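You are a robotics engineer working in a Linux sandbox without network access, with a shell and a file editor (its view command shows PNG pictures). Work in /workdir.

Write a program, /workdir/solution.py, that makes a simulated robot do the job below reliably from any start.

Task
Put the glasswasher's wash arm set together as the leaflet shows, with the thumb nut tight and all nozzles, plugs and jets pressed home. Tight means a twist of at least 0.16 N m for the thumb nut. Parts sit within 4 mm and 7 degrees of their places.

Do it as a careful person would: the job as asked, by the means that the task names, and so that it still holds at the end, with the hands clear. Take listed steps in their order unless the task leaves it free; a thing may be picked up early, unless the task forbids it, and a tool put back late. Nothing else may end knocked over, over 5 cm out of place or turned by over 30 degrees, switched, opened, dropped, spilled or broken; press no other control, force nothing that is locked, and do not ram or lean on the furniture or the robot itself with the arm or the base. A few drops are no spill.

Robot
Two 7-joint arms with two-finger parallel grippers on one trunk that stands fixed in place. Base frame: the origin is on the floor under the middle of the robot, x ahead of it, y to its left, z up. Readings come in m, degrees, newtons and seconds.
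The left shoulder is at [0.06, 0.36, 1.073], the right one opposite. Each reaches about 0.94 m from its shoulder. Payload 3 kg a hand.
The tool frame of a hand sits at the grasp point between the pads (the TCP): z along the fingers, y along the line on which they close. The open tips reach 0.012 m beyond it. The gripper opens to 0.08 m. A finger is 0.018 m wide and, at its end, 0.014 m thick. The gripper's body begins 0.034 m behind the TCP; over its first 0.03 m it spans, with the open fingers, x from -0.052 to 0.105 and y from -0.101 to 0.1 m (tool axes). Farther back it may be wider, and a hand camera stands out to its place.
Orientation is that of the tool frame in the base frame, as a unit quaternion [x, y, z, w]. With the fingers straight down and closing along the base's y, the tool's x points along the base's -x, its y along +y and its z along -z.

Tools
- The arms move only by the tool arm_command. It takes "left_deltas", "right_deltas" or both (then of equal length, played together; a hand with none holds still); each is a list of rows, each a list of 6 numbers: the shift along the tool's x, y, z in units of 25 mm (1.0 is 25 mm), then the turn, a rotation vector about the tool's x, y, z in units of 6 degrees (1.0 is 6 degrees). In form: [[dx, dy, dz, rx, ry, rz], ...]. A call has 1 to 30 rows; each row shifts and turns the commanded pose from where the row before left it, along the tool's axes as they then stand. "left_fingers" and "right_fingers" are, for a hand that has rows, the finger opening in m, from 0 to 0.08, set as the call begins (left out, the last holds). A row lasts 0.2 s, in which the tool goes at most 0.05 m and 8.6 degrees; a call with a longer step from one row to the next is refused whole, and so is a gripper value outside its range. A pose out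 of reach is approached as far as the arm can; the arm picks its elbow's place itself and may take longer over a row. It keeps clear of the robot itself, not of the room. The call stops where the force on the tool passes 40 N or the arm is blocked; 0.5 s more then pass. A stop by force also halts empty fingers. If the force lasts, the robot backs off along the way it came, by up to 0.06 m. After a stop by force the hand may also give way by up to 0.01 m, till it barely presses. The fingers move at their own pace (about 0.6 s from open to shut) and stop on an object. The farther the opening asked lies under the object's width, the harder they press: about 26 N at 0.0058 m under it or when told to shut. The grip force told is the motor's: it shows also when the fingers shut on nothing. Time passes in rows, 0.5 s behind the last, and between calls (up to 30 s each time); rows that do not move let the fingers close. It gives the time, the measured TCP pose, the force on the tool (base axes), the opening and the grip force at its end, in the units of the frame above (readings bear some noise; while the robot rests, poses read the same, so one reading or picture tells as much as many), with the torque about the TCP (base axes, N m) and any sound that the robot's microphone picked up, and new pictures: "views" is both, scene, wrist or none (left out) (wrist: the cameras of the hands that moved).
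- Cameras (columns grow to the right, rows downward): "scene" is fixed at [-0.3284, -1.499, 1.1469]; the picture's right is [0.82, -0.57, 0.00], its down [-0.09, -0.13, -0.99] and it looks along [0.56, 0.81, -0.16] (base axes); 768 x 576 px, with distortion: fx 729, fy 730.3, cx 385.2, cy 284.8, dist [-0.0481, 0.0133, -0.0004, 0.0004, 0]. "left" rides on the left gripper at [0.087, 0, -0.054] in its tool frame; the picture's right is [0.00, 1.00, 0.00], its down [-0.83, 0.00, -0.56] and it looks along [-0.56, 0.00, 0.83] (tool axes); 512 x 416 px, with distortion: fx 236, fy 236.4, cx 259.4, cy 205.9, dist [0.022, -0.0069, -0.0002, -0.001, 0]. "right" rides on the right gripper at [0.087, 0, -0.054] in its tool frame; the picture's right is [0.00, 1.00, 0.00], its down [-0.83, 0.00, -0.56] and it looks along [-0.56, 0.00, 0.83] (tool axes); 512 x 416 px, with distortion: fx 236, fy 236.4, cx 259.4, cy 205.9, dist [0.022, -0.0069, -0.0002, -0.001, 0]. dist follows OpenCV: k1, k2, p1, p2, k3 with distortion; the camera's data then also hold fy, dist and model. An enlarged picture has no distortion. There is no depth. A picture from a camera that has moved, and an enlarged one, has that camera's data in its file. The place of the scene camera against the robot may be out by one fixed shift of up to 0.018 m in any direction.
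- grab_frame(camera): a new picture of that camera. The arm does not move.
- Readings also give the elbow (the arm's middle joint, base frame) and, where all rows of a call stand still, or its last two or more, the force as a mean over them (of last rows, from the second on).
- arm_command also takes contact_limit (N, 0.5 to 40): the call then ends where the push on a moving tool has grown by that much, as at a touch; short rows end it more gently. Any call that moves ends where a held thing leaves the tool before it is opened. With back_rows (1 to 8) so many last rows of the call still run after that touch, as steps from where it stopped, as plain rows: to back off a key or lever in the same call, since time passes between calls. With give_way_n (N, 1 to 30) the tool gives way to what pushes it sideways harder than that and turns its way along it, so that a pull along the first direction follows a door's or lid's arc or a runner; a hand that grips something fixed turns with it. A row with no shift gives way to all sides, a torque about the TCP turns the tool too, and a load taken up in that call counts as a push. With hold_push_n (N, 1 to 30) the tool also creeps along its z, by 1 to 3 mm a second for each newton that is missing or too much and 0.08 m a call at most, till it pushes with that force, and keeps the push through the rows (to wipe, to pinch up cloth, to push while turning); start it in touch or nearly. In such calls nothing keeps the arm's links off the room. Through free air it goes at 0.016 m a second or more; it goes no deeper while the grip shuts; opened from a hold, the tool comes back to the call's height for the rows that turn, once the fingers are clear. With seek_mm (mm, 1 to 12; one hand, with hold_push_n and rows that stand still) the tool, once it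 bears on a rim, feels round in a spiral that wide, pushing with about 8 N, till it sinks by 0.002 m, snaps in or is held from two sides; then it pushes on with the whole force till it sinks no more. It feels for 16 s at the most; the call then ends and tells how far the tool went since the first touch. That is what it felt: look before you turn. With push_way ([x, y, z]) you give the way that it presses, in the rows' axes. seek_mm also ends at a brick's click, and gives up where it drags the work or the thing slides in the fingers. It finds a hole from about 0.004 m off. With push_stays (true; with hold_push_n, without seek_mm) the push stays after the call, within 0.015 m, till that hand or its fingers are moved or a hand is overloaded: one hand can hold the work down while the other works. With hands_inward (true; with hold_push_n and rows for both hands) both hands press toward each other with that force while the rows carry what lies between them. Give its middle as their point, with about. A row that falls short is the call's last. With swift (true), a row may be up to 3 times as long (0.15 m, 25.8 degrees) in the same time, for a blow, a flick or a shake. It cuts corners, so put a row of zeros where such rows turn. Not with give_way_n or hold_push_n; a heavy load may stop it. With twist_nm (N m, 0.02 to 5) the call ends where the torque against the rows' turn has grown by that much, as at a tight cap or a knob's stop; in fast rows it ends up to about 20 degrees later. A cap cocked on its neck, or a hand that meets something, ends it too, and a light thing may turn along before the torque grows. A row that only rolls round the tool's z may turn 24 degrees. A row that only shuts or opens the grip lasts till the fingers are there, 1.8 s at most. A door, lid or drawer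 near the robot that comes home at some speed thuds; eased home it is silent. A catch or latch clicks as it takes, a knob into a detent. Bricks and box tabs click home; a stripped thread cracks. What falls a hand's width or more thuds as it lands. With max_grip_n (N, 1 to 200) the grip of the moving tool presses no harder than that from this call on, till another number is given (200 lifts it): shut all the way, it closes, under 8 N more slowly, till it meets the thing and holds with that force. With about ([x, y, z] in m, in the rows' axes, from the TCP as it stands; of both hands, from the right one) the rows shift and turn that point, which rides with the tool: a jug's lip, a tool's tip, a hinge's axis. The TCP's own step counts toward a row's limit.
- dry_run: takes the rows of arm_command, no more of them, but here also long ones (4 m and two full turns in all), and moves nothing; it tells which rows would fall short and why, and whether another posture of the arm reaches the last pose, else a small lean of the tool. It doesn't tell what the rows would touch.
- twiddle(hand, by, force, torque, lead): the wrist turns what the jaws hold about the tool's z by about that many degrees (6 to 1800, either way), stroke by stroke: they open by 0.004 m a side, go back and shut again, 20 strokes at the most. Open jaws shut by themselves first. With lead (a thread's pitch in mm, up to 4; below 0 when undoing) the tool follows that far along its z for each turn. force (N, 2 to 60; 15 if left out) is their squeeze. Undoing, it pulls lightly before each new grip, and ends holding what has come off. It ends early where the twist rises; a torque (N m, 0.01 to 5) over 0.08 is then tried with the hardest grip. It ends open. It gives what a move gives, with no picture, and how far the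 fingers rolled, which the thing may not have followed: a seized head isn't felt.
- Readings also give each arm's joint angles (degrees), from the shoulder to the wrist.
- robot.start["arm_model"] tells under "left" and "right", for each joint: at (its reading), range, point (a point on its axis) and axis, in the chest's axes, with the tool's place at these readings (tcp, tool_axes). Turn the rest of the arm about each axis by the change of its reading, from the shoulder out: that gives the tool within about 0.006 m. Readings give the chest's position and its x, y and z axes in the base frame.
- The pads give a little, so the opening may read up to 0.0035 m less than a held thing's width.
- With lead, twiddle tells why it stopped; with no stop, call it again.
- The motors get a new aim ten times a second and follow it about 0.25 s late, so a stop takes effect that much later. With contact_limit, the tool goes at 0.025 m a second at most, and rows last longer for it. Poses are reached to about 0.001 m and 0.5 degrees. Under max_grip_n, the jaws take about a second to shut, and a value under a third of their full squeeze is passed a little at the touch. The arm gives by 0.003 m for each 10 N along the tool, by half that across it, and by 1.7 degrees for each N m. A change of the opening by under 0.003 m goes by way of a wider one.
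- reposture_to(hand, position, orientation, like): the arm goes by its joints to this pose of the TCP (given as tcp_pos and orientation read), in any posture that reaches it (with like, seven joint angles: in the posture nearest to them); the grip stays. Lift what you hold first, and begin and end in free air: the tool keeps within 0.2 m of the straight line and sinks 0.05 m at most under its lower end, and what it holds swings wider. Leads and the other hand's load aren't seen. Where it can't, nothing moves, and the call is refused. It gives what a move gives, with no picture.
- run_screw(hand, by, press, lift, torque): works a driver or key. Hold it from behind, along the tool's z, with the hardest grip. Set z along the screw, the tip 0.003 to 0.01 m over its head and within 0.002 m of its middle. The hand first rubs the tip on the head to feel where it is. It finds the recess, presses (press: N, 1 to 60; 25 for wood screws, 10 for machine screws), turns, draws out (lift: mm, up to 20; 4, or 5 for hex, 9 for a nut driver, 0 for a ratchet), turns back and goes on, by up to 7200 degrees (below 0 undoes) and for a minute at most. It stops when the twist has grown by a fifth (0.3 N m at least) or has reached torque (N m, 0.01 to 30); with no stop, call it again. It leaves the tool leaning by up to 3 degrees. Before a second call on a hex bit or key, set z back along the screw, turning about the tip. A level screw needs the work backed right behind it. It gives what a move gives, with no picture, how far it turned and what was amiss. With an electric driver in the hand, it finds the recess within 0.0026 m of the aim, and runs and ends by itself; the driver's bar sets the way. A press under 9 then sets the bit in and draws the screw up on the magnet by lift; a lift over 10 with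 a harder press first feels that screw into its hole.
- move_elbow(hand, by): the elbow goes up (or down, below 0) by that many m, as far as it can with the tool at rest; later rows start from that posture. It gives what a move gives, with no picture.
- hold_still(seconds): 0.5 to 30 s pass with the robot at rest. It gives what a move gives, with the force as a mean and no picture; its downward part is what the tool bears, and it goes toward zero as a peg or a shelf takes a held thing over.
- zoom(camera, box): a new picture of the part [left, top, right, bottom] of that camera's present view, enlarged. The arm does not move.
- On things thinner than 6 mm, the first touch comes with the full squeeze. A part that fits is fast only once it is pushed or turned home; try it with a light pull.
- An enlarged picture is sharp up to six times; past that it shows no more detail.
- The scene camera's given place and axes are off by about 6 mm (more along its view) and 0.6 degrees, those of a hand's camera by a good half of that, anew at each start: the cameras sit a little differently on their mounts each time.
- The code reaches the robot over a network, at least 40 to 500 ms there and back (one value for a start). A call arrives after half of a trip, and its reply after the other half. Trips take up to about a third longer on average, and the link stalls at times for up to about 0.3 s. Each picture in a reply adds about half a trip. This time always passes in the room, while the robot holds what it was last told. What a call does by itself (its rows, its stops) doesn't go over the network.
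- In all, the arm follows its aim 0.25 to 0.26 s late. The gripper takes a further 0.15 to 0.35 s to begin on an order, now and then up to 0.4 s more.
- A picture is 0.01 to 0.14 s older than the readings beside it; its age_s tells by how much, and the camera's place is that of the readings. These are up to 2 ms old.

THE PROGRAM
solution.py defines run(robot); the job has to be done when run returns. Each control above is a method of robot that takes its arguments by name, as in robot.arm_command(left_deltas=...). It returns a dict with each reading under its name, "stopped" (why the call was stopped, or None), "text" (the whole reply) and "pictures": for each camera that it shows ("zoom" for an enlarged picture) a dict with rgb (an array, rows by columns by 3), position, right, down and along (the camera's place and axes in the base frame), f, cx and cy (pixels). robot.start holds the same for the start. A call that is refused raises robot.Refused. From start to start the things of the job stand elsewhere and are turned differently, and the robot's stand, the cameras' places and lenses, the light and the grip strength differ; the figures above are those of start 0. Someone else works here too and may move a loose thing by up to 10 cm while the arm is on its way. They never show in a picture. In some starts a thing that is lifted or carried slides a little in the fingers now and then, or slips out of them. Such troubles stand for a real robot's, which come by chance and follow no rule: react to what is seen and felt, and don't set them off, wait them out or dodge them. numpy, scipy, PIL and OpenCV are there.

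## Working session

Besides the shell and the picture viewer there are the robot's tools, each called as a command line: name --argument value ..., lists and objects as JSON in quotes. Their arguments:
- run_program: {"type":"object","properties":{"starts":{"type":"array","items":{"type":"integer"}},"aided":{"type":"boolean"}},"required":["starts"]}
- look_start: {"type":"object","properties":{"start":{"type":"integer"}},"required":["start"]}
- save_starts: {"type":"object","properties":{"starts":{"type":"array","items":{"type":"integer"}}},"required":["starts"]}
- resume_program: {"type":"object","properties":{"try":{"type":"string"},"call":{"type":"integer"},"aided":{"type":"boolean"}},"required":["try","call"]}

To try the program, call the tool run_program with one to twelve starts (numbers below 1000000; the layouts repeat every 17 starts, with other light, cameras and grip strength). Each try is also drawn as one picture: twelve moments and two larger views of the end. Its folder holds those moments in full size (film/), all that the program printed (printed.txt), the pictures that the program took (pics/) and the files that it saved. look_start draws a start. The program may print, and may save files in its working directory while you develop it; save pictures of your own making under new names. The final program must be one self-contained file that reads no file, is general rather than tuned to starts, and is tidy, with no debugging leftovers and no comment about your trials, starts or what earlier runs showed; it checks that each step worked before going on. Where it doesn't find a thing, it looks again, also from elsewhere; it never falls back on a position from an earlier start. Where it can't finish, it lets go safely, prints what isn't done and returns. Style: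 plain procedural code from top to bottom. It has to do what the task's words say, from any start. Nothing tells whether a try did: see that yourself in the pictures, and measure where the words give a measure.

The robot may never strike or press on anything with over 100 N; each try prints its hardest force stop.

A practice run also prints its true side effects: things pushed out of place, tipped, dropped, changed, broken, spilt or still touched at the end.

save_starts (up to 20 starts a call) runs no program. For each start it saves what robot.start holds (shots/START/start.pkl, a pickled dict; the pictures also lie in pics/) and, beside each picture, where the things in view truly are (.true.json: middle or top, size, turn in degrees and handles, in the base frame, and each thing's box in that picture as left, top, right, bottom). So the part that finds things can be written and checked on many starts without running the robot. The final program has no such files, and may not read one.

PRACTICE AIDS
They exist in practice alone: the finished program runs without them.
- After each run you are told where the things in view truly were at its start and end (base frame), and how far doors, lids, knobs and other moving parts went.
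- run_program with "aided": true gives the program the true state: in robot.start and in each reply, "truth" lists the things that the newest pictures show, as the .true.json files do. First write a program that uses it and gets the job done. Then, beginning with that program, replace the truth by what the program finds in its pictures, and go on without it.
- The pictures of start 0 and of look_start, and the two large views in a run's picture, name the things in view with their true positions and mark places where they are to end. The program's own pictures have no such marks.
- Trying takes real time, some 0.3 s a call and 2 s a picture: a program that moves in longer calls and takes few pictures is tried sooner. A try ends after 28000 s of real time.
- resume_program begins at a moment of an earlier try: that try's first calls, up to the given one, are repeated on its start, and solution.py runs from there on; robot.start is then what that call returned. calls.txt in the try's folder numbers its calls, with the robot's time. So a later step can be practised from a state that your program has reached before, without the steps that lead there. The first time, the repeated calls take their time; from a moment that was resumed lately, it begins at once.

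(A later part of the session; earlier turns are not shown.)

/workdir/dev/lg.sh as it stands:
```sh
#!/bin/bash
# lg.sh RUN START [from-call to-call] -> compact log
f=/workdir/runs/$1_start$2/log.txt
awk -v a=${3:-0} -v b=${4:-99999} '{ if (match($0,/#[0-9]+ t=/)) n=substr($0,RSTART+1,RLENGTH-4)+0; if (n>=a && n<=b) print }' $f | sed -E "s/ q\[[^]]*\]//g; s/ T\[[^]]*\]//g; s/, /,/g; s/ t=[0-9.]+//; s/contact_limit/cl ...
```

```bash
cd /workdir; cat src/70_plan.py src/80_handle.py
```

```text
# ---------------------------------------------------------------- choosing how to take and to fit a part

# How high (mm) the fingertips stay above the underside of a part that stands upright.
TIPS = {"strainer": 12, "ring": 1.8, "wash arm": 4, "rinse arm": 3, "nut": 15, "nozzle": 13, "plug": 13, "jet": 12}
YAWS = range(0, 360, 15)
FLIP = pose(rotation=turn([1, 0, 0], 180))
NUT_START_TURN = 225
SPARE_OPENING = 11 * MM
TOPPLE_OPENING = 60 * MM


def roll_of(place):
    """How far an arm is rolled about its length."""
    return np.degrees(np.arctan2(place[2, 1], place[2, 2]))


def on_its_side(thing):
    return thing["kind"] in ARMS and abs(roll_of(thing["place"])) > 55


def span(thing, tool):
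    """How wide a thing is between the fingers of a hand at this pose."""
    return np.ptp(apply(inverse(tool) @ thing["place"], skin(thing["kind"]))[:, 1])


def pinch(over, rotation, tips):
    """The tool pose with the middle of the pads over this point and the fingertips' lowest corner at this height."""
    middle = tips + 9 * MM * (abs(rotation[2, 0]) + abs(rotation[2, 2]))
    return pose(np.array([over[0], over[1], middle]) - 3 * MM * rotation[:, 2], rotation)


def flat_arm_grasps(arm):
    """Ways to grip an arm beside its bore, so that the bore is in sight of the camera."""
    ways = []
    for yaw, pitch, aside, rise in itertools.product((0, 180), (0, -12, 10), (0.03, 0.042), (0, 3 * MM)):
        tool = arm["place"] @ pinch(aside * level(yaw), hand_rotation(yaw, pitch), TIPS[arm["kind"]] * MM + rise)
        ways.append((abs(pitch) / 15 + 30 * (aside - 0.03) + 100 * rise, [tool]))
    return ways


def rolled_arm_grasps(arm):
    """Ways to grip an arm that leans on something or lies on its side. The hand may lean along with it."""
    axis, roll = arm["place"][:3, 0], roll_of(arm["place"])
    leans = (0,) if on_its_side(arm) else (15, 8, 0)
    ways = []
    for lean, depth, aside, yaw in itertools.product(leans, (4, 2, -0.5), (0, -0.03, 0.03, -0.06, 0.06), (0, 180)):
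        frame = pose(middle_of(arm) + aside * axis, turn(axis, lean * np.sign(roll)))
        tool = frame @ pinch(0 * UP, hand_rotation(bearing(axis) + yaw), -depth * MM)
        raised = off_floor(tool, span(arm, tool) + SPARE_OPENING)
        ways.append((10 * abs(aside) + (4 - depth + distance(raised, tool) / MM) ** 2 / 8, [raised]))
    return ways


def upright_grasps(thing, pitches):
    tips = TIPS[thing["kind"]] * MM
    return [((pitch / 22) ** 2 + 0.1 * (pitch < 0) + 400 * rise,
             [thing["place"] @ pinch(0 * UP, hand_rotation(yaw, pitch), tips + rise) for yaw in YAWS])
            for rise in (0, 3 * MM) for pitch in pitches]


def upside_down_grasps(thing):
    """Ways to grip a part that stands on its head. Leaning ones allow it to be laid on its side."""
    crown = thing["place"] @ pose(bounds(thing["kind"])[1, 2] * UP) @ FLIP
    return [(100 * tips + 6 * (pitch == 0), [crown @ pinch(0 * UP, hand_rotation(yaw, pitch), tips) for yaw in YAWS])
            for pitch in (-45, 28, 0) for tips in (2 * MM, 5 * MM)]


def leaning_grasps(peg):
    """Ways to grip a lying peg's head with the hand leaning so far that the peg can be turned upright."""
    head = apply(peg["place"], UP * (stem_of(peg["kind"]) + 11 * MM))
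    return [(cost, [pinch(head, hand_rotation(bearing(peg["place"][:3, 2]) + yaw, pitch), floor_at(head) + 1.2 * MM)])
            for cost, yaw, pitch in ((0, 0, -45), (0.5, 180, 27))]


def lying_grasps(thing):
    """Ways to get a lying part out of a tight spot: across it, askew or end to end, and off its middle or high up."""
    kind, axis, middle = thing["kind"], thing["place"][:3, 2], middle_of(thing)
    floor = floor_at(middle)
    leans = ((0, 0), (-20, 0), (0, -10), (0, 10))
    shifts = ((0, 0), (0, -3.5), (0, 3.5), (-4, 0), (4, 0))
    ways = []
    for skew, (pitch, roll), shift, tips in itertools.product((0, 90, -25, 25), leans, shifts, (1.2, 4.5, 8.8)):
        cost = np.hypot(*shift) / 4 + abs(roll) / 10 + (skew != 0) + 12 * (tips * MM / width_of(kind)) ** 3
        for yaw in bearing(axis) + skew + np.array([0, 180]):
            over = middle + 4 * MM * axis * (skew != 90) + turn(UP, yaw)[:, :2] @ shift * MM
            tool = pinch(over, hand_rotation(yaw, pitch, roll), floor + tips * MM)
            ways.append((cost, [off_floor(tool, width_of(kind) + SPARE_OPENING) if roll else tool]))
    return sorted(ways, key=first)


def grasps(thing, direct):
    """Ways to grip a thing, as (cost, tool poses that hold it alike). From a direct one it can be fitted at once."""
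    kind, rest = thing["kind"], attitude(thing["place"])
    if kind in ARMS and abs(roll_of(thing["place"])) < 20:
        return flat_arm_grasps(thing)
    if kind in ARMS:
        return [] if direct else rolled_arm_grasps(thing)
    if rest == "lying":
        return (leaning_grasps(thing) if kind in PEGS else []) + ([] if direct else lying_grasps(thing))
    if rest == "upside down" and kind in (*PEGS, "nut"):
        return [] if direct else upside_down_grasps(thing)
    return upright_grasps(thing, [0] if direct and kind == "nut" else [0, 12, -12, 24, -24, -36, -47])


def open_seats(kind, any_hole):
    """Where the next part of this kind may go, as (cost, what it goes on, pose). Inner holes are filled first."""
    if kind in PEGS:
        holes = [(distance(seat, arm["place"]), arm, seat) for arm, seat in empty_holes(kind)]
        return [(0, arm, seat) for radius, arm, seat in holes if any_hole or radius < holes[0][0] + 0.01]
    hub = things_of("hub")[0]
    height = [z for name, z in STACK if name == kind][len(mounted(kind))]
    seat = shifted(hub["place"], height * MM * UP)
    if kind == "wash arm":
        return [(spread_cost(seat, yaw), hub, pose(seat[:3, 3], turn(UP, yaw))) for yaw in range(0, 180, 15)]
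    if kind == "rinse arm":
        wash = mounted("wash arm")[0]
        return [(0, wash, pose(seat[:3, 3], wash["place"][:3, :3] @ turn(UP, 90)))]
    return [(0, hub, seat)]


def spread_cost(seat, yaw):
    """A cost for having the wash arm at this bearing: its ends should be alike in reach and not hang over loose parts."""
    place = pose(seat[:3, 3], turn(UP, yaw))
    reach = abs(level(yaw) @ unit((seat[:3, 3] - shoulder("right")) * [1, 1, 0]))
    covered = 0
    for thing in bench["things"]:
        if thing["kind"] in (*PEGS, "ring", "nut") and not thing.get("on"):
            x, y = np.abs(apply(inverse(place), thing["place"][:3, 3])[:2])
            covered += min(np.hypot(max(x - 0.146, 0), y), np.hypot(x, max(y - 0.122, 0))) < 0.055
    return 4 * reach ** 2 + 0.4 * covered + crowding(gap(bounds("wash arm")[None], place, bench["leaflet"]), 0.02)


def release_lift(thing, seat):
    """How far above its seat a part must be let go, lest the spindle meet the palm."""
    if thing["kind"] not in ("strainer", "ring"):
        return 0.0
    tool = seat @ inverse(thing["in hand"])
    return max(bench["table"] + SPINDLE_TOP - 0.030 - tool[2, 3], 0)


def view_cost(hand, tool, seat, arm, points):
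    """A cost for the view of a hole: it is best along the arm, and nothing should stand in the way."""
    hole, eye = seat[:3, 3] + 0.011 * UP, camera_at(hand, shifted(tool, 0.012 * UP))[:3, 3]
    sight = np.array([[(-1 * MM, -1 * MM, 0.012), (1 * MM, 1 * MM, np.linalg.norm(eye - hole))]])
    above = points[points[:, 2] > hole[2]]
    blocked = gap(sight, pose(hole, turn_between(UP, eye - hole)), above) < 1 * MM
    return 1.5 * (tool[:3, 1] @ arm["place"][:3, 0]) ** 2 + 3 * blocked


def fit_to_mount(thing):
    """Whether a part is held square enough to be brought to its seat."""
    kind, axes = thing["kind"], thing["in hand"][:3, :3]
    if kind in ARMS and abs(axes[1, 2]) > np.sin(np.radians(5)):
        return False
    return angle_between(axes[:, 2], -UP) < (4 if kind == "nut" else 68 if kind in PEGS else 40)


def best_seat(hand, thing, points, bound=np.inf):
    """The easiest seat for a part held like this, as (cost, what it goes on, the part's pose there)."""
    kind, grip = thing["kind"], inverse(thing["in hand"])
    sideways = angle_between(thing["in hand"][:3, 2], -UP) > 40
    options = []
    for cost, base, seat in open_seats(kind, sideways) if fit_to_mount(thing) else ():
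        for spin in (0, 180) if kind in ARMS else YAWS:
            place = seat @ pose(rotation=turn(UP, spin))
            lift = 0.013 if kind == "nut" else 3.5 * MM if sideways else release_lift(thing, seat)
            tool = shifted(place @ grip, lift * UP)
            turned = strain(hand, tool @ pose(rotation=turn(UP, NUT_START_TURN))) / 4 if kind == "nut" else 0
            if kind != "nut" or 85 < twist(hand, tool) < 135:
                options.append((cost + turned + strain(hand, tool), cost + turned, base, place, tool))
    best = (np.inf, None, None)
    for least, cost, base, place, tool in sorted(options, key=first):
        if least >= min(best[0], bound):
            break
        cost += effort(hand, tool, width_of(kind) + 6 * MM, points, min(best[0], bound) - cost)
        if kind in PEGS and cost < best[0]:
            cost += view_cost(hand, tool, place, base, points)
        best = min(best, (cost, base, place), key=first)
    return best


def best_grasp(thing, direct):
    """The easiest grip of a loose thing, as (cost, hand, tool pose). A direct one also reckons with fitting it."""
    points = obstacles(but=thing)
    best = (np.inf, None, None)
    for (cost, tools), hand in itertools.product(grasps(thing, direct), HANDS):
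        if cost < best[0]:
            more, tool = easiest(hand, tools, span(thing, tools[0]) + SPARE_OPENING, points, best[0] - cost)
            cost += more
            if direct and cost < best[0]:
                held = {"kind": thing["kind"], "in hand": inverse(tool) @ thing["place"]}
                cost += best_seat(hand, held, points, best[0] - cost)[0]
            best = min(best, (cost, hand, tool), key=first)
    return best


def best_spin(planner):
    """The planner's best result, and by how many degrees the mounted arms should be turned first to get it."""
    best, chosen = planner(), 0
    best_cost = best[0]
    for wash in mounted("wash arm"):
        home = wash["place"]
        for spin in (25, -25, 50, -50, 80, -80):
            bother = 3 + abs(spin) / 80
            put_at(wash, home @ pose(rotation=turn(UP, spin)))
            if best_cost > bother + 2 and gap(bounds("wash arm")[None], wash["place"], bench["leaflet"]) > 8 * MM:
                plan = planner()
                if plan[0] + bother < best_cost:
                    best, best_cost, chosen = plan, plan[0] + bother, spin
        put_at(wash, home)
    return best, chosen


def best_topple(arm):
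    """The easiest way to tip an arm from its side onto its back with one pad, as (cost, hand, first pose, last pose)."""
    kind, place, middle, points = arm["kind"], arm["place"], middle_of(arm), obstacles(but=arm)
    away = -unit(place[:3, 2] * [1, 1, 0])
    flat = rested(kind, middle + section_of(kind).mean() * away, rolled(kind, place, -roll_of(place))[:3, :3])
    room = gap(bounds(kind)[None], flat, points) * lies_on_table(kind, flat)
    over = middle + (TOPPLE_OPENING / 2 - section_of(kind)[1] / 2 - 5 * MM) * away
    best = (np.inf, None, None, None)
    for hand, yaw in itertools.product(HANDS, (0, 180)):
        start = pinch(over, hand_rotation(bearing(place[:3, 0]) + yaw), middle[2] + 4.5 * MM)
        end = shifted(start, 0.025 * away + 0.009 * UP)
        cost = crowding(room, 0.015) + sum(effort(hand, tool, TOPPLE_OPENING, points) for tool in (start, end))
        best = min(best, (cost, hand, start, end), key=first)
    return best


def lies_on_table(kind, place):
    return on_table(apply(place, corners_of(bounds(kind)[None])), 0.025).all()


def laying_pitch(thing):
    """The hand's pitch for putting its load down, and the direction (tool frame) that will point up once that rests."""
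    axes = thing["in hand"][:3, :3]
    if thing["kind"] in ARMS:
        upward = axes[:, 2] if abs(axes[1, 2]) < 0.82 else -np.sign(axes[2, 1]) * axes[:, 1]
        return -wrap(np.degrees(np.arctan2(axes[2, 0], axes[0, 0])), 180), upward
    upright = np.degrees(np.arctan2(-axes[0, 2], -axes[2, 2])) if abs(axes[1, 2]) < 0.7 else 0
    pitch = upright if abs(upright) < 40 else upright - 90 * np.sign(upright)
    return np.clip(pitch, -47, 30), hand_rotation(0, pitch)[2]


def retake_cost(thing, points, bound):
    """A cost for the next thing to be done with a part that rests like this."""
    if on_its_side(thing):
        return best_topple(thing)[0]
    return min((cost + easiest(hand, tools, width_of(thing["kind"]) + SPARE_OPENING, points, bound)[0]
                for cost, tools in grasps(thing, True) for hand in HANDS), default=0)


def best_resting_place(hand, thing):
    """Where to put a part down so that it can be taken up again to be fitted, as (tool pose, the part's pose)."""
    kind, points, width = thing["kind"], obstacles(), opening(hand) + SPARE_OPENING
    pitch, upward = laying_pitch(thing)
    best = (np.inf, None, None)
    for spot_cost, spot in free_spots(tcp(hand)[:3, 3])[:150]:
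        if spot_cost + 1.5 > best[0]:
            break
        for yaw in range(0, 360, 30):
            rotation = hand_rotation(yaw, pitch)
            held = rotation @ thing["in hand"][:3, :3]
            tool = off_floor(rested(kind, spot, held) @ inverse(thing["in hand"]), width)
            cost = spot_cost + effort(hand, tool, width, points, best[0] - spot_cost, thing)
            place = rested(kind, spot, turn_between(rotation @ upward, UP) @ held)
            if cost < best[0] and lies_on_table(kind, place):
                cost += retake_cost({"kind": kind, "place": place}, points, best[0] - cost)
                best = min(best, (cost, tool, place), key=first)
    if best[1] is None:
        raise Trouble(f"there is no room to put the {kind} down")
    return best[1:]


# ---------------------------------------------------------------- taking parts up and putting them down

def outline_points(kind, place):
    """The points of a part that a picture of it should take in. Of an arm, that is its middle."""
    return apply(place, corners_of(np.clip(bounds(kind), -0.065, 0.065)[None]))


def held_place(hand):
    return tcp(hand) @ load_of(hand)["in hand"]


def hole_support(kind, place, views):
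    return edge_support(dict(SHAPES[kind], lines=[]), place, views)


def examine_turned(thing, view):
    """The pose of a loose part other than an arm, and the support for it."""
    kind, expected, middle = thing["kind"], thing["place"], middle_of(thing)
    starts, spread, blockers = [(0.0, expected)], (6, 6, 0), others_near(thing)
    if kind in PEGS or attitude(expected) != "upright":
        seen = patches(view, kind, [other for other in standing() if other.get("on")])
        patch = min(seen, key=lambda patch: np.linalg.norm(patch["point"] - middle), default=None)
        if patch is None or np.linalg.norm(patch["point"] - middle) > 0.03:
            lose(thing)
        poses, spread = resting_poses(kind, [patch]), (2, 2, 0)
        starts = [entry for entry in poses if attitude(entry[1]) != "lying"]
        starts += [entry for entry in poses if attitude(entry[1]) == "lying"][:3]
    fits = []
    for agreement, start in starts:
        swivel = 8 * (attitude(start) == "lying")
        place, support = fit(SHAPES[kind], start, [view], spread, (0, 0, swivel), blockers=blockers)
        fits.append((support + agreement + 0.08 * (start[:3, 2] @ expected[:3, 2]), place, support))
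    _, place, support = max(fits, key=first)
    leaning, better = fit(SHAPES[kind], place, [view], (2, 2, 3), (11, 11, 0), blockers=blockers)
    return (leaning, better) if better > support + 0.12 else (place, support)


def examine(thing, views):
    """Finds how a loose thing really rests, from close views. Tells whether that is much as expected."""
    kind, expected = thing["kind"], thing["place"]
    if kind in ARMS:
        place, support = fit(SHAPES[kind], expected, views, 6, (8, 2.5, 2.5), expected[:3, :3], others_near(thing))
        seen = support > 0.55 and (on_its_side(thing) or hole_support(kind, place, views) > 0.3)
    else:
        place, support = examine_turned(thing, views[0])
        seen = support > 0.4
    if not seen or colour_match(kind, place, views[0]) < 0.8:
        lose(thing)
    thing["place"] = place
    return distance(place, expected) < 8 * MM and angle_between(place[:3, 2], expected[:3, 2]) < 15


def inspect_side(arm):
    """Looks across an arm that lies on its side, to see which way its holes face."""
    kind, middle, points = arm["kind"], middle_of(arm), obstacles()
    views = []
    for side in (-90, 90):
        tools = [pose(middle + 0.09 * UP, hand_rotation(bearing(arm["place"][:3, 0]) + side + skew, pitch))
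                 for pitch in (0, 15, -15) for skew in (0, -20, 20)]
        cost, tool, hand = min(((*easiest(hand, tools, 0.08, points), hand) for hand in HANDS), key=first)
        if np.isfinite(cost):
            travel(hand, tool, 0.08)
            views.append(look(hand, apply(arm["place"], [[-0.11, 0, 0], [0.11, 0, 0]])))
    if not views:
        raise Trouble(f"the {kind} is out of reach")
    flat = rolled(kind, arm["place"], -roll_of(arm["place"]))
    fits = []
    for roll in (90, -90, 35, -35):
        start = rested(kind, middle, rolled(kind, flat, roll)[:3, :3])
        place, support = fit(SHAPES[kind], start, views, (7, 7, 3), (8, 2, 2), flat[:3, :3])
        holes = hole_support(kind, place, views)
        fits.append((support + 0.5 * (holes - 0.4) * (holes > 0), place))
    sure, arm["place"] = max(fits, key=first)
    arm["inspected"] = True
    if sure < 0.5:
        lose(arm)


def descend(hand, tool):
    """Lowers the open fingers round a thing."""
    ease_down(hand, tool, (30, 24))
    for pace, limit in ((6, 5), (2, 4)):
        move(hand, tool, pace=pace * MM, rest=1, contact_limit=limit)
        if tcp(hand)[2, 3] < tool[2, 3] + 3.5 * MM:
            return
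    fail_at(hand, tool, "the fingers met something on their way down")


def topple(arm):
    """Tips an arm that lies on its side onto its back, so that its holes face up."""
    _, hand, start, end = best_topple(arm)
    was = arm["place"]
    travel(hand, shifted(start, 0.055 * UP), TOPPLE_OPENING)
    examine(arm, [look(hand, outline_points(arm["kind"], was), 0.018)])
    start, end = (shifted(tool, (arm["place"] - was)[:3, 3] * [1, 1, 0]) for tool in (start, end))
    descend(hand, start)
    move(hand, end, pace=2 * MM, rest=2, contact_limit=6)
    lift_hand(hand, 0.05)
    forget(arm)
    survey()


def clamped(thing, tool):
    """Where the flat pads bring a thing as they shut: midway between them, with its axis along them."""
    across, middle = tool[:3, 1], middle_of(thing)
    axis = thing["place"][:3, 0 if thing["kind"] in ARMS else 2]
    squared = turn_between(axis, axis - across * (axis @ across) * (abs(axis @ across) < 0.6))
    return pose(middle + across * ((tool[:3, 3] - middle) @ across), squared) @ shifted(thing["place"], -middle)


def take(hand, thing, tool):
    """Looks at a thing from above the planned grip, and takes it up if it rests as expected."""
    kind, was = thing["kind"], thing["place"]
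    travel(hand, shifted(tool, 0.055 * UP), span(thing, tool) + SPARE_OPENING)
    views = [look(hand, outline_points(kind, was), 0.018)]
    if not examine(thing, views):
        return
    planned = shifted(tool, (thing["place"] - was)[:3, 3])
    options = [option for _, tools in grasps(thing, False) for option in tools]
    tool = min(options, key=lambda option: np.linalg.norm((option - planned)[:3] * [1, 1, 1, 20]))
    if np.isinf(effort(hand, tool, span(thing, tool) + SPARE_OPENING, obstacles(but=thing))):
        return
    descend(hand, tool)
    if kind in ARMS:
        examine(thing, views + [look(hand, outline_points(kind, thing["place"]))])
    grip = set_fingers(hand, 0)
    view = look(hand, outline_points(kind, thing["place"]), 6 * MM)
    spreads = ((0.7, 1, 0.7), (10, 0.7, 1.5)) if kind in ARMS else ((1.5, 0.8, 0.4), 2)
    axes = turn(UP, bearing(view["tool"][:3, 1]) - 90)
    place, support = fit(SHAPES[kind], clamped(thing, view["tool"]), [view], *spreads, axes)
    if not 0.7 * min(span(thing, tool), width_of(kind)) < grip < span(thing, tool) + 3 * MM:
        let_go(hand)
        forget(thing)
        fail_at(hand, tool, f"the fingers did not get hold of the {kind}")
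    thing.update({"held": hand, "grip": grip, "in hand": inverse(view["tool"]) @ place, "support": support})
    lift_hand(hand, 0.035 if place[2, 3] < bench["table"] + 0.03 else 0.07)
    check_hold(hand)


def look_with_load(hand, points, margin=8 * MM):
    """A view of the hand's load and these points. Notes it if the load has slid in the fingers."""
    check_hold(hand)
    thing = load_of(hand)
    view = look(hand, np.vstack([outline_points(thing["kind"], held_place(hand)), points]), margin)
    shape, start = view["in front"].pop()
    place, support = fit(shape, start, [view], 0.4, (0.3, 0.7, 0.3), view["tool"][:3, :3])
    if support < thing["support"] - 0.1:
        slid, better = fit(shape, start, [view], (6, 0.5, 8), (3, 20, 1), view["tool"][:3, :3])
        if better > support + 0.1:
            place, thing["support"] = slid, better
    thing["in hand"] = inverse(view["tool"]) @ place
    view["in front"].append((shape, place))
    return view


def let_go(hand, lift=0.06):
    """Opens the fingers a little and lifts the hand."""
    move(hand, rig["aim"][hand], rest=1, fingers=opening(hand) + SPARE_OPENING)
    if load_of(hand):
        load_of(hand)["held"] = None
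    lift_hand(hand, lift)


def put_down(hand):
    """Puts the hand's load on a free spot, turned as near as may be to the way it is wanted."""
    check_hold(hand)
    thing = load_of(hand)
    tool, place = best_resting_place(hand, thing)
    travel(hand, shifted(tool, 0.04 * UP))
    move(hand, shifted(tool, 8 * MM * UP), pace=8 * MM, contact_limit=6)
    move(hand, shifted(tool, -2 * MM * UP), pace=1 * MM, rest=1, contact_limit=2.5)
    thing.update(place=place, moves=thing.get("moves", 0) + 1)
    let_go(hand)


def withdraw():
    """Lifts the hands clear and puts down what they hold. A load that is held fast is left where it is."""
    for hand in HANDS:
        thing = load_of(hand)
        if tcp(hand)[2, 3] < bench["table"] + 0.15 and lift_hand(hand, 0.05, contact_limit=12) and thing:
            let_go(hand)
            forget(thing)
    for hand in filter(load_of, HANDS):
        put_down(hand)


def track_arm(hand, arm, point):
    """Looks at a mounted arm round this point, notes how far it has turned and returns its pose."""
    view = look_with_load(hand, [point], 0.04) if load_of(hand) else look(hand, [point], 0.045)
    return follow_arm(arm, view, 12, 2)


def spin_arms(degrees):
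    """Turns the mounted arms on the spindle, with one of them loose between the open fingers."""
    wash, points = mounted("wash arm")[0], obstacles()
    home = wash["place"]
    shares = np.linspace(0, 1, int(abs(degrees) / 5) + 2)
    spins = [home @ pose(rotation=turn(UP, share * degrees)) @ inverse(home) for share in shares]
    best = (np.inf, None, None, None)
    free_hands = [hand for hand in HANDS if not load_of(hand)]
    for arm, hand in itertools.product([wash, *mounted("rinse arm")], free_hands):
        radius, tips = (0.113, 0.005) if arm is wash else (0.083, 0.004)
        for end, facing, pitch in itertools.product((0, 180), (0, 180), (0, 15, -15)):
            tools = [spin @ arm["place"] @ pinch(radius * level(end), hand_rotation(facing, pitch), tips) for spin in spins]
            cost = abs(pitch) / 15 + max(strain(hand, tool) for tool in tools)
            cost += effort(hand, tools[0], width_of(arm["kind"]) + SPARE_OPENING, points, best[0] - cost)
            best = min(best, (cost, hand, arm, tools), key=first)
    cost, hand, arm, tools = best
    if not np.isfinite(cost):
        raise Trouble("the arms cannot be turned")
    travel(hand, shifted(tools[0], 0.05 * UP), width_of(arm["kind"]) + SPARE_OPENING)
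    track_arm(hand, arm, tools[0][:3, 3])
    tools = [wash["place"] @ inverse(home) @ tool for tool in tools]
    descend(hand, tools[0])
    set_fingers(hand, width_of(arm["kind"]) + 3 * MM)
    stopped = move(hand, *tools[1:], rest=3)
    let_go(hand)
    if stopped:
        fail_at(hand, tools[0], "the hand was stopped while turning the arms")
    put_at(wash, wash["place"] @ pose(rotation=turn(UP, degrees)))
    track_arm(hand, arm, tools[-1][:3, 3])
```

```bash
cd /workdir; cat src/85_mount.py
```

```text
# ---------------------------------------------------------------- putting parts on the spindle

def tool_for(thing, place, lift=0.0):
    """The tool pose that holds the load this far above a place."""
    return shifted(place, lift * UP) @ inverse(thing["in hand"])


def sees_hub(hand):
    """Whether the hand's camera plainly shows the hub where it should be."""
    hub = things_of("hub")[0]
    view = look(hand, apply(hub["place"], circle(0.075, 0.012)), 6 * MM)
    return fit(SHAPES["hub"], hub["place"], [view], (3, 3, 0), 0, blockers=others_near(hub))[1] > 0.47


def sight_spindle(hand, base, seat):
    """Looks at the hand's load and the spindle together. Returns the load's seat as that picture has it."""
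    hub = things_of("hub")[0]
    in_saddle = base["kind"] == "wash arm"
    spindle = apply(hub["place"], [0.06 * UP, SPINDLE_TOP * UP])
    view = look_with_load(hand, spindle, 0.03 if in_saddle else 8 * MM)
    start = pose([*seat[:2, 3], hub["place"][2, 3]])
    place, support = fit(SHAPES["spindle"], start, [view], (5, 5, 0), 0, blockers=others_near(hub))
    if support < 0.4 or distance(place, hub["place"]) > 5 * MM:
        raise Trouble("the hub is not where it was")
    yaw = bearing(base["place"][:3, 0])
    spun = bearing(follow_arm(base, view, 12, 2)[:3, 0]) - yaw if in_saddle else 0
    return pose([*place[:2, 3], seat[2, 3]], turn(UP, spun) @ seat[:3, :3])


def over_spindle(hand, base, seat):
    """Brings the hand's load just above the spindle's tip. Returns its seat as the camera has it."""
    thing = load_of(hand)
    clear = bench["table"] + SPINDLE_TOP - seat[2, 3]
    hover = tool_for(thing, seat, clear + 0.022)
    hides_spindle = thing["kind"] in (*ARMS, "strainer")
    aside = 0.045 * hides_spindle * hover[:3, 1] * np.sign((shoulder(hand) - hover[:3, 3]) @ hover[:3, 1])
    travel(hand, shifted(hover, aside))
    if not sees_hub(hand):
        measure_hub()
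        travel(hand, shifted(hover, aside))
    seat = sight_spindle(hand, base, seat)
    ease_down(hand, tool_for(thing, seat, clear), (20, 16, 12, 8))
    if hides_spindle:
        look_with_load(hand, [seat[:3, 3] + clear * UP])
    else:
        seat = sight_spindle(hand, base, seat)
    ease_down(hand, tool_for(thing, seat, clear), (5, 3))
    return seat


def slide_down(hand, seat):
    """Lowers the load along the spindle, giving way to the side where it rubs."""
    thing = load_of(hand)
    lift = release_lift(thing, seat)
    goal = tool_for(thing, seat, lift or -1 * MM)
    for limit in (5, 10, 12, 12):
        move(hand, goal, pace=4 * MM, rest=1, contact_limit=limit)
        check_hold(hand)
        if tcp(hand)[2, 3] < goal[2, 3] + 3 * MM:
            return
        goal = pose([*(tcp(hand)[:2, 3] + force(hand)[:2] / 7 * MM), goal[2, 3]], goal[:3, :3])
    if held_place(hand)[2, 3] > bench["table"] + SPINDLE_SHOULDER - 3 * MM:
        raise Trouble(f"the {thing['kind']} caught on the spindle")


def height_over_seat(kind, seat, view):
    """How far above its seat a part sits on the spindle, or None if it is not to be seen there."""
    blockers = others_near({"place": seat})
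    fits = []
    for rise in np.arange(0, bench["table"] + SPINDLE_TOP - seat[2, 3], 6 * MM):
        tilt = (2, 2, 8 * (kind in ARMS))
        fits.append(fit(SHAPES[kind], shifted(seat, rise * UP), [view], (1.5, 1.5, 3), tilt, seat[:3, :3], blockers))
        if fits[0][1] > 0.7:
            break
    place, support = max(fits, key=second)
    return (place - seat)[2, 3] if support > 0.5 else None


def slide_on(hand, base, seat):
    """Puts the strainer, a ring or an arm on the spindle. One that slips on the way may have landed there, too."""
    thing = load_of(hand)
    kind = thing["kind"]
    try:
        aim = over_spindle(hand, base, seat)
        seat = pose(seat[:3, 3], aim[:3, :3])
        slide_down(hand, aim)
    except Trouble:
        if load_of(hand):
            raise
    let_go(hand, 0.07)
    forget(thing)
    rise = height_over_seat(kind, seat, look(hand, outline_points(kind, seat), 0.02))
    if rise is None:
        yaw = bearing(seat[:3, 3] - shoulder(hand)) - 45 * SIDE[hand]
        travel(hand, pose(things_of("hub")[0]["place"][:3, 3] + 0.15 * UP, hand_rotation(yaw)), 0.08)
        rise = height_over_seat(kind, seat, look(hand, outline_points(kind, seat), 0.02))
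    if rise is None:
        raise Trouble(f"the {kind} is not on the spindle")
    if rise < 3.5 * MM:
        bench["things"].append({"kind": kind, "place": seat, "on": base, "home": True})
    else:
        bench["things"].append({"kind": kind, "place": shifted(seat, rise * UP)})


def start_nut(hand, base, seat):
    """Sets the thumb nut on the spindle and turns it until its thread has caught."""
    nut = load_of(hand)
    aim = over_spindle(hand, base, seat)
    if not fit_to_mount(nut):
        raise Trouble("the thumb nut has turned in the fingers")
    axis = [float(v) for v in nut["in hand"][:3, 3]]
    move(hand, tool_for(nut, aim, 4 * MM), pace=1.5 * MM, rest=1, contact_limit=3)
    call("arm_command", **{hand + "_deltas": [[0, 0, 0, 0, 0, NUT_START_TURN / 90]] * 15}, hold_push_n=4, about=axis)
    rig["aim"][hand] = tcp(hand)
    height = held_place(hand)[2, 3]
    if height > bench["table"] + SPINDLE_TOP - 3 * MM:
        raise Trouble("the thumb nut did not find the spindle")
    nut.update(on=base, place=pose([*seat[:2, 3], max(height, seat[2, 3])]))
    let_go(hand, 0.03)


def tighten_nut():
    """Runs the thumb nut down until it is tight, and feels whether its top is then as low as it should be."""
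    nut, hub = mounted("nut")[0], things_of("hub")[0]
    axis = hub["place"][:3, 3]
    hand = min(HANDS, key=lambda hand: np.linalg.norm(shoulder(hand) - axis))
    rotation = hand_rotation(bearing(axis - shoulder(hand)) - 45 * SIDE[hand])
    tool = pinch(axis, rotation, nut["place"][2, 3] + 7 * MM)
    travel(hand, shifted(tool, 0.04 * UP), 0.048)
    ease_down(hand, tool, (30, 20, 10, 0))
    if set_fingers(hand, width_of("nut") - 6 * MM) < width_of("nut") - 4 * MM:
        let_go(hand)
        lose(nut)
    for _ in range(6):
        stopped = call("twiddle", hand=hand, by=1500, force=20, torque=0.25, lead=1.25)["stopped"]
        if stopped:
            break
    rig["aim"][hand] = tcp(hand)
    hub["measured"] = False
    lift_hand(hand, 0.04)
    seat = shifted(hub["place"], STACK[-1][1] * MM * UP)
    top = pinch(axis, rotation, seat[2, 3] + bounds("nut")[1, 2])
    move(hand, shifted(top, 0.016 * UP), rest=3, fingers=0)
    rise = feel_height(hand, top, 6 * MM)
    nut["place"] = shifted(seat, rise * UP)
    if "twist" not in str(stopped) or rise > 2.5 * MM:
        raise Trouble("the thumb nut is not tight")
    nut["home"] = True


# ---------------------------------------------------------------- putting pegs into their holes

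def peg_over_hole(hand, arm, hole, tilt):
    """Looks at the held peg and the hole. Returns the arm's pose, and the peg's foot and the camera as seen from the hole."""
    view = look_with_load(hand, [apply(arm["place"], hole)], 0.025)
    place = follow_arm(arm, view, 4, tilt)
    points = [(view["tool"] @ load_of(hand)["in hand"])[:3, 3], view["camera"][:3, 3]]
    return (place, *(apply(inverse(place), points) - hole))


def press_in(hand):
    """Pushes down, harder if need be, until a peg snaps in, and then eases off. Tells whether it did snap."""
    snaps = rig["snaps"]
    for newtons in (12, 17):
        if rig["snaps"] == snaps:
            push_down(hand, newtons)
    push_down(hand, 2)
    return rig["snaps"] > snaps


def peg_height(hand, peg):
    """How far a peg in its hole stands proud of its seat. One that is not in its hole is given up."""
    kind, arm = peg["kind"], peg["on"]
    view = look(hand, outline_points(kind, peg["place"]), 0.03)
    seat = follow_arm(arm, view, 8, 2) @ inverse(arm["place"]) @ peg["place"]
    place, _ = fit(SHAPES[kind], shifted(seat, 2 * MM * UP), [view], (0.5, 0.5, 5), 0, blockers=others_near(peg))
    if colour_match(kind, place, view) < 1:
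        lose(peg)
    return (place - seat)[2, 3]


def insert(hand, arm, seat):
    """Sets a peg into its hole and presses it home. After a miss it aims nearer to or farther from the camera."""
    peg = load_of(hand)
    kind, stem = peg["kind"], stem_of(peg["kind"])
    on_arm = inverse(arm["place"]) @ seat
    hole = on_arm[:3, 3] + stem * UP
    travel(hand, tool_for(peg, seat, stem + 0.035))
    place = track_arm(hand, arm, apply(arm["place"], hole))
    snaps = rig["snaps"]
    for depth in (0, 0, 1.3, -1.3, 2.6, -2.6):
        offset = depth * MM * level(bearing(tcp(hand)[:3, 1]) - 90)
        ease_down(hand, shifted(tool_for(peg, place @ on_arm, stem), offset), (16, 12, 8, 4))
        aim = shifted(peg_over_hole(hand, arm, hole, 1.5)[0] @ on_arm, offset)
        ease_down(hand, tool_for(peg, aim, stem), (2.5,))
        move(hand, tool_for(peg, aim, -8 * MM), pace=1.5 * MM, contact_limit=3)
        push_down(hand, 4)
        _, foot, eye = peg_over_hole(hand, arm, hole, 4)
        miss = np.linalg.norm(foot[:2])
        entered = foot[2] < -1.5 * MM and miss < 3 * MM
        centred = miss < 1.3 * MM and angle_between(eye, UP) < 70
        if rig["snaps"] > snaps or ((entered or centred) and press_in(hand)) or (entered and foot[2] < -4 * MM):
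            break
        move(hand, tool_for(peg, aim, stem + 0.02), pace=5 * MM)
        place = track_arm(hand, arm, apply(arm["place"], hole))
    else:
        fail_at(hand, tool_for(peg, seat), f"the {kind} did not go into its hole")
    let_go(hand, 0.05)
    peg.update(on=arm, place=arm["place"] @ on_arm)
    peg["home"] = peg_height(hand, peg) < 2 * MM and rig["snaps"] > snaps


def press_home(peg):
    """Presses a peg that stands in its hole home with the tips of the shut fingers."""
    def planner():
        crown, points = apply(peg["place"], bounds(peg["kind"])[1, 2] * UP), obstacles(but=peg)
        tools = [pinch(crown, hand_rotation(yaw), crown[2] + 3.5 * MM) for yaw in YAWS]
        return min(((*easiest(hand, tools, 0.0, points), hand) for hand in HANDS), key=first)

    (cost, tool, hand), spin = best_spin(planner)
    if spin:
        spin_arms(spin)
        cost, tool, hand = planner()
    if not np.isfinite(cost):
        raise Trouble(f"a {peg['kind']} is out of reach")
    travel(hand, shifted(tool, 0.045 * UP), 0.0)
    was = peg["place"]
    track_arm(hand, peg["on"], was[:3, 3])
    tool = peg["place"] @ inverse(was) @ tool
    ease_down(hand, tool, (14, 8))
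    move(hand, shifted(tool, -0.014 * UP), pace=2 * MM, contact_limit=3)
    snapped = press_in(hand)
    move(hand, shifted(tool, 0.04 * UP), pace=0.012, rest=1)
    if peg_height(hand, peg) > (3 if snapped else 2) * MM:
        raise Trouble(f"a {peg['kind']} is not pressed home")
    peg["home"] = True


# ---------------------------------------------------------------- the job

def next_part(kind):
    """The loose part to take next: those that stand upright and near the hub come first."""
    if not loose(kind):
        if mounted("wash arm"):
            spin_arms(35)
        raise Trouble(f"no loose {kind} is to be seen")
    hub = things_of("hub")[0]["place"]
    return min(loose(kind), key=lambda thing: distance(thing["place"], hub) + (attitude(thing["place"]) != "upright"))


def fetch(thing):
    """One move toward having a thing in hand: a closer look, tipping it over, turning the arms away or taking it up."""
    if on_its_side(thing) and not thing.get("inspected"):
        return inspect_side(thing)
    if on_its_side(thing) and best_topple(thing)[0] < 8:
        return topple(thing)
    for direct in (True, False):
        (cost, hand, tool), spin = best_spin(lambda: best_grasp(thing, direct))
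        if cost < (12 + 6 * thing.get("moves", 0) if direct else np.inf):
            return spin_arms(spin) if spin else take(hand, thing, tool)
    raise Trouble(f"the {thing['kind']} cannot be gripped where it is")


def bring(hand):
    """One move toward fitting the hand's load. A part that cannot be fitted as it is held is laid down afresh."""
    thing = load_of(hand)
    (cost, base, seat), spin = best_spin(lambda: best_seat(hand, thing, obstacles()))
    if not np.isfinite(cost):
        put_down(hand)
    elif spin:
        spin_arms(spin)
    elif thing["kind"] in PEGS:
        insert(hand, base, seat)
    elif thing["kind"] == "nut":
        start_nut(hand, base, seat)
    else:
        slide_on(hand, base, seat)


def finished(kind):
    return [thing for thing in mounted(kind) if thing.get("home")]


def add_part(kind, count):
    """Works on until this many parts of a kind are fitted."""
    for _ in range(16):
        holding = [hand for hand in HANDS if load_of(hand)]
        unfinished = [thing for thing in mounted(kind) if not thing.get("home")]
        if len(finished(kind)) >= count:
            return
        if not any(hub.get("measured") for hub in things_of("hub")):
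            measure_hub()
        elif holding:
            bring(holding[0])
        elif not unfinished:
            fetch(next_part(kind))
        elif kind == "nut":
            tighten_nut()
        else:
            press_home(unfinished[0])
    raise Trouble(f"the {kind} could not be brought to its place")


def persist(step, *arguments):
    """Does a step. After a trouble it empties the hands, looks the bench over and has another go."""
    for attempt in range(7):
        try:
            if attempt:
                withdraw()
                survey()
            return step(*arguments)
        except (Trouble, rig["robot"].Refused) as trouble:
            print(f"Trouble: {trouble}.")
    raise Trouble("too many attempts have failed")


def assemble():
    """Follows the leaflet: the stack on the spindle from the bottom up, then nozzles, plugs and jets."""
    get_ready()
    persist(survey)
    persist(feel_table)
    order = [kind for kind, _ in STACK] + [kind for kind in PEGS for _ in range(COUNTS[kind])]
    for index, kind in enumerate(order):
        persist(add_part, kind, order[:index + 1].count(kind))


def stand_clear():
    """Leaves both hands empty and away from the work. Where no free spot is found, a load is set straight down."""
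    try:
        withdraw()
    except (Trouble, rig["robot"].Refused):
        for hand in filter(load_of, HANDS):
            move(hand, shifted(tcp(hand), (bench["table"] - tcp(hand)[2, 3]) * UP), pace=5 * MM, contact_limit=3)
            let_go(hand)
    for hand in HANDS:
        try:
            park(hand)
        except (Trouble, rig["robot"].Refused) as trouble:
            print(f"Trouble: {trouble}.")


def run(robot):
    rig.update(robot=robot, reading=robot.start, correction={}, lens={}, mount={}, white={}, snaps=0,
               failed={hand: [] for hand in HANDS})
    bench.update(things=[], surveys=0)
    call("hold_still", seconds=0.5)
    rig["aim"] = {hand: tcp(hand) for hand in HANDS}
    try:
        assemble()
        print("The wash arm set is together.")
    except (Trouble, robot.Refused) as trouble:
        left = [f"{count - len(finished(kind))} x {kind}" for kind, count in COUNTS.items()
                if kind != "hub" and len(finished(kind)) < count]
        print(f"Stopped: {trouble}. Not fitted: {', '.join(left)}.")
    if "table" in bench:
        stand_clear()
```

```bash
cd /workdir; cat dev/pegs.py; python3 dev/pegs.py 011 1 3 6 8 | cut -c1-190 | head -150
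```

```text
import re,sys,glob
run=sys.argv[1]
for s in sys.argv[2:]:
    print('==',s); out=''; on=False; lastz=''
    for l in open(f'/workdir/runs/{run}_start{s}/log.txt'):
        t=l.strip()
        if t.startswith('> take'): lastz=re.search(r'<(\w+)',t)[1]+' '+t.split()[2][0]+' '+re.search(r'z\[[^,]*, [^,]*, ([^]]*)\]',t)[1]
        if t.startswith(('> insert','> press_home')): print(out) if out else 0; out=(lastz if 'insert' in t else 'PRESS')+':'; on=True; k=0; first=True
        if not on: continue
        m=re.match(r'#(\d+)',t)
        if m and first: out+=f' #{m[1]}'; first=False
        if t.startswith('< peg_over_hole'):
            k+=1; f=[round(float(x)*1000,1) for x in re.findall(r'\[([^]]*)\]',t)[2].split(',')]
            if k%2==0: out+=' '+str(f).replace(' ','')
        if 'hold_push_n=1' in t: out+=' P'
        if 'heard: snap' in t: out+=' SNAP'
        if t.startswith('< peg_height'): out+=f" h{float(t.split()[2])*1000:.1f}"; on=False
        if 'TROUBLE' in t: out+=' '+t[11:]; on=False
    print(out)
== 1
nozzle r -0.978: #435 [0.2,-0.2,-3.8] P SNAP h-0.1
nozzle l -0.978: #460 [0.2,-0.2,-4.3] P SNAP h0.2
nozzle r -0.978: #498 [0.8,-0.4,-2.8] P SNAP h0.1
nozzle r -1.0: #522 [0.8,-0.2,-4.9] P SNAP h-0.9
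nozzle r -1.0: #546 [0.7,2.6,-0.3] [0.0,-0.1,-4.3] P SNAP h-0.2
nozzle r -1.0: #581 [-1.6,-0.3,-3.3] P P SNAP h-0.6
plug r -0.978: #608 [0.5,-2.2,-0.3] [0.5,-6.1,-0.1] [-0.9,3.2,0.0] [0.5,0.1,-3.6] P SNAP h-0.2
plug r -0.891: #859 [-0.0,0.1,-6.8] P SNAP h1.7
jet l -1.0: #884 [-3.0,-1.3,0.1] [-2.5,-0.9,0.2] [-0.3,-0.8,-3.1] P SNAP h-1.2
jet l -1.0: #930 [-0.9,0.0,-3.6] P SNAP h0.3
jet r -1.0: #955 [-0.5,-0.1,-3.2] P SNAP h0.3
jet r -0.978: #979 [0.6,-1.2,0.4] [1.6,-3.7,1.1]
== 3

== 6
nozzle l -0.978: #289 [-1.2,-0.0,-4.3] P SNAP h1.5
nozzle r -0.978: #314 [-2.4,1.3,-0.4] [0.7,-0.6,-8.0] P SNAP h-0.1
nozzle r -0.978: #349 [0.6,0.1,-4.7] P SNAP h-0.7
nozzle r -0.978: #373 [-1.1,1.3,-1.0] [0.2,0.2,-4.9] P SNAP h-0.0
nozzle r -1.0: #408 [-0.4,-1.4,-1.2] [0.3,0.5,-4.9] P SNAP h-0.7
nozzle r -1.0: #443 [0.4,-0.0,-5.0] P P SNAP h-0.3
plug r -0.978: #468 [-0.9,-3.0,-0.3] [0.5,-4.6,-5.4] [0.7,-0.3,-0.5] P P [-2.8,1.2,-0.7] [3.6,1.7,-0.1] [-1.6,1.0,-0.8] insert the plug did not go into its hole
plug r -1.0: #581 [1.2,-4.3,-0.9] [1.1,-2.9,-1.0] [1.5,-2.5,-1.0] [-1.5,1.3,-1.4] [3.0,0.9,-0.9] [-2.6,2.4,-1.5] insert the plug did not go into its hole
plug r -1.0: #691 [0.7,-0.1,-3.8] P P SNAP h-0.7
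plug r -0.978: #716 [-0.5,-3.4,-1.3] [-0.6,-3.4,-2.1] [0.8,0.1,-5.8] P SNAP h1.0
jet r -1.0: #762 [-0.5,-0.3,-2.4] P SNAP h-0.4
jet r -1.0: #786 [1.3,-0.3,-3.8] P SNAP h-0.6
jet r -1.0: #810 [-0.1,4.7,-1.2] [-0.8,0.2,-3.4] P SNAP h0.7
jet r -0.707: #857 [1.1,2.4,-3.0] P P [1.4,2.4,-3.0] P P [0.8,-0.4,-0.2] [1.5,2.0,-0.0] [1.4,-2.7,0.1] [0.4,2.3,-0.1] insert the jet did not go into its hole
jet r -0.707: #986 [0.0,0.5,-6.3] P SNAP h-0.0
== 8
nozzle l -0.978: #260 [0.6,0.1,-5.1] P SNAP h0.1
nozzle r -0.978: #285 [0.8,0.3,-4.7] P SNAP h0.0
nozzle r -1.0: #309 [0.3,0.1,-5.2] P SNAP h-0.8
nozzle r -1.0: #333 [1.9,0.8,-0.5] [-0.4,0.1,-4.7] P SNAP h-0.9
nozzle r -1.0: #368 [-0.1,-4.0,-0.9] [-0.1,0.1,-4.7] P SNAP h0.0
nozzle r -0.891: #403 [-0.6,0.7,-2.1] P P [0.8,1.4,-6.9] P SNAP h1.6
plug r -1.0: #441 [3.0,-0.0,-0.5] [1.9,0.0,-4.6] P P SNAP h-0.5
plug r -1.0: #477 [0.6,-0.2,-4.7] P SNAP h-0.3
jet r -1.0: #501 [0.5,-0.3,-2.2] P SNAP h0.6
jet r -0.978: #525 peg_over_hole the rinse arm is not where it was
jet l -0.978: #586 [-0.7,-0.1,-3.7] P SNAP h1.6
jet r -0.682: #611 [-0.0,-2.5,-8.6] P P peg_height the jet is not where it was
jet l -0.707: #676 [-2.2,0.1,-0.0] [-1.2,-2.6,-6.6] P P peg_height the jet is not where it was
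jet l -0.891: #753 [0.1,8.4,-4.6] [0.9,4.3,-3.0] [-1.0,-3.7,-3.0] [1.8,1.3,-3.6] P P [-1.8,-5.5,-3.8] [2.6,1.1,-5.0] P P peg_height the jet is not where it was
jet l -0.707: #864 [-1.2,-3.0,0.1] [-0.1,-5.5,0.2] [-2.7,6.6,-3.8] [0.0,1.0,-0.5] [-2.7,0.8,-2.0] P P [1.3,0.4,0.0] insert the jet did not go into its hole
jet l -0.707: #976 [1.4,-3.2,-3.2] [1.0,-7.2,-3.1]
```

```bash
cd /workdir; cat dev/lf.sh; dev/lf.sh 011 6 580 612 | cut -c1-230; cat dev/rec.py | head -60
```

```text
#!/bin/bash
# lf.sh RUN START from to -> shorter log: no surveys' moves, no plain moves
W=${W:-170} /workdir/dev/lg.sh $@ | grep -v -E 'DRY|^ *<[a-z]|fit height_over_seat|> examine|> height_over|> peg_over' | grep -v -E "${X:-^ *#[0-9]+  n=[0-9]+ \| . p[^ ]* F[^ ]* w[0-9.]+ \$}" | sed -E 's/^ +//; s/ [0-9.]+s$//; s/fit examine_turned/ex/; s/-0\.0([],])/0\1/g; s/([[,])0\.0([],])/\10\2/g; s/([[,])0\.0([],])/\10\2/g'
< best_spin ((0.8704,<wash arm [565.2,63.3,782.3]>,P[638.8,-43.9,788.3]z[0,0,1.0]y19.5),0)
> insert right <wash arm [565.2,63.3,782.3]> P[638.8,-43.9,788.3]z[0,0,1.0]y19.5
ih plug v[145] s=0.75 d[-0.1,0.1,0.1] r[-0.2,0,0] err[-0.8,0,0]
fa wash arm v[145] s=0.81 d[-0.9,0.5,0] r[-0.4,-0.3,-0.8] err[0.3,-0.1,0.2]
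ih plug v[146] s=0.70 d[-0.2,0,0] r[-0.1,0,0] err[-0.5,0,-0.2]
fa wash arm v[146] s=0.77 d[-0.8,0.9,0] r[-0.2,-0.1,-0.1] err[0.4,0.3,0.2]
< peg_over_hole (P[564.4,64.2,782.3]z[-0.002,0.003,1.0]y123.7,[-0.0005,0.0013,0.0035],[-0.0755,0.0418,0.0784])
#589  n=14 cl=3 | r p[637.4,-46.5,816.3] F[-0.3,-0.5,1.4] w21.1 TOUCH9
#590  n=9 hold_push_n=4  | r p[637.0,-46.3,815.2] F[0.3,-0.3,2.4] w21.1 
ih plug v[147] s=0.71 d[0,0.1,0] r[-0.1,0,0] err[-1.3,0.2,0.4]
fa wash arm v[147] s=0.87 d[-0.8,0.9,0] r[2.7,1.9,-2.2] err[0.8,-0.4,-0.8]
< peg_over_hole (P[564.4,64.2,782.3]z[0.033,-0.047,0.998]y121.5,[0.0012,-0.0043,-0.0009],[-0.0709,0.0339,0.0779])
ih plug v[148] s=0.82 d[0,0,0] r[0,0,0] err[-0.4,-0.3,0.3]
fa wash arm v[148] s=0.79 d[-1.0,0.3,0] r[-0.2,-0.2,0.1] err[0.1,-0.3,0.2]
ih plug v[149] s=0.77 d[0,0,0] r[-0.1,0,0] err[-0.8,-0.3,0.5]
fa wash arm v[149] s=0.80 d[-0.8,1.1,0] r[-0.2,-0.1,-0.3] err[0.4,0.4,0.2]
< peg_over_hole (P[564.4,64.4,782.3]z[-0.002,0.004,1.0]y121.3,[-0.0011,0.0014,0.0011],[-0.0768,0.0414,0.0757])
#600  n=14 cl=3 | r p[631.8,-49.9,816.8] F[-0.3,-0.3,2.0] w20.8 TOUCH9
#601  n=9 hold_push_n=4  | r p[632.4,-49.2,815.6] F[0.6,0.3,3.1] w20.8 
ih plug v[150] s=0.76 d[0,0,0] r[-0.1,0,0] err[-0.6,0.4,-0.3]
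fa wash arm v[150] s=0.85 d[-0.9,0.9,0] r[2.6,1.8,-1.5] err[-0.2,-0.4,-0.9]
< peg_over_hole (P[564.4,64.2,782.3]z[0.031,-0.045,0.999]y119.8,[0.0011,-0.0029,-0.001],[-0.0712,0.0356,0.0777])
ih plug v[151] s=0.80 d[0,0,0] r[0,0,0] err[-0.2,-0.3,-0.6]
fa wash arm v[151] s=0.81 d[-1.0,0.3,0] r[-0.2,-0.2,-0.2] err[0.2,-0.3,0.2]
ih plug v[152] s=0.79 d[0,0,0] r[0,0,0] err[-0.9,0.3,-0.2]
fa wash arm v[152] s=0.82 d[-0.7,1.0,0] r[-0.2,-0.1,-0.1] err[0.4,0.3,0.2]
< peg_over_hole (P[564.5,64.3,782.3]z[-0.002,0.003,1.0]y119.5,[0.0007,0.001,0.0025],[-0.0752,0.0418,0.0766])
#611  n=14 cl=3 | r p[629.4,-50.5,816.4] F[0.9,-0.8,1.3] w20.8 TOUCH8
#612  n=9 hold_push_n=4  | r p[629.4,-50.5,815.6] F[0.7,0.3,3.5] w20.8 
ih plug v[153] s=0.77 d[0,0,0] r[-0.1,0,0] err[-1.3,0.3,-0.3]
fa wash arm v[153] s=0.85 d[-0.9,0.9,0] r[2.7,1.7,-0.7] err[-0.3,-0.4,-0.9]
< peg_over_hole (P[564.3,64.2,782.3]z[0.029,-0.047,0.998]y118.8,[0.0015,-0.0025,-0.001],[-0.0702,0.0378,0.0775])
from off import *
class Rec:
    def __init__(s,run,start):
        s.views={}; s.fits=[]; s.states=[]; s.truth={}
        with open(f'/workdir/runs/{run}_start{start}/rec.pkl','rb') as f:
            while True:
                try: r=pickle.load(f)
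                except Exception: break
                if r['what']=='view': s.views[r['view']['id']]=r
                elif r['what']=='fit': s.fits.append(r)
                else: s.states.append(r)
    def view(s,i):
        r=s.views[i]; v=dict(r['view'],rgb=cv2.imdecode(r['jpg'],1))
        v['in front']=[(fingers_shape(v['opening']),v['tool'])]+[(SHAPES[k],p) for k,p in v.get('load',[])]; return v
    def state(s,n,tag=None):
        st=[x for x in s.states if x['n']<=n and tag in(None,x['tag'])][-1]
        st=pickle.loads(pickle.dumps(st)); bench.clear(); bench.update(st['bench']); rig.update(st['rig']); rig['reading']=st['reading']; rig.setdefault('failed',{h:[] for h in HANDS}); furnish(bench['trays']); return st
    def fits_of(s,i): return [f for f in s.fits if f['ids'] and f['ids'][-1]==i or (len(f['ids'])>1 and i in f['ids'])]
    def pic(s,i,scale=1,last=True,plain=False):
        v=s.view(i); F=[f for f in s.fits_of(i) if f['kind']!='other']
        if last: F=list({f['kind']:f for f in F}.values())
        return draw(v,[] if plain else [(SHAPES[f['kind']],f['place']) for f in F],scale=scale*512/v['rgb'].shape[1],text=f"v{i} #{s.views[i]['n']} "+' '.join(f"{f['kind']} {f['support']:.2f}" for f in F))
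if __name__=='__main__':
    # rec.py RUN START ids cols scale [plain]
    R=Rec(sys.argv[1],sys.argv[2]); ids=[]
    for p in sys.argv[3].split(','):
        a,*b=map(int,p.split('-')); ids+=range(a,(b or [a])[0]+1)
    show([R.pic(i,float(sys.argv[5]) if len(sys.argv)>5 else 1,plain=len(sys.argv)>6) for i in ids],int(sys.argv[4]) if len(sys.argv)>4 else 3)
```

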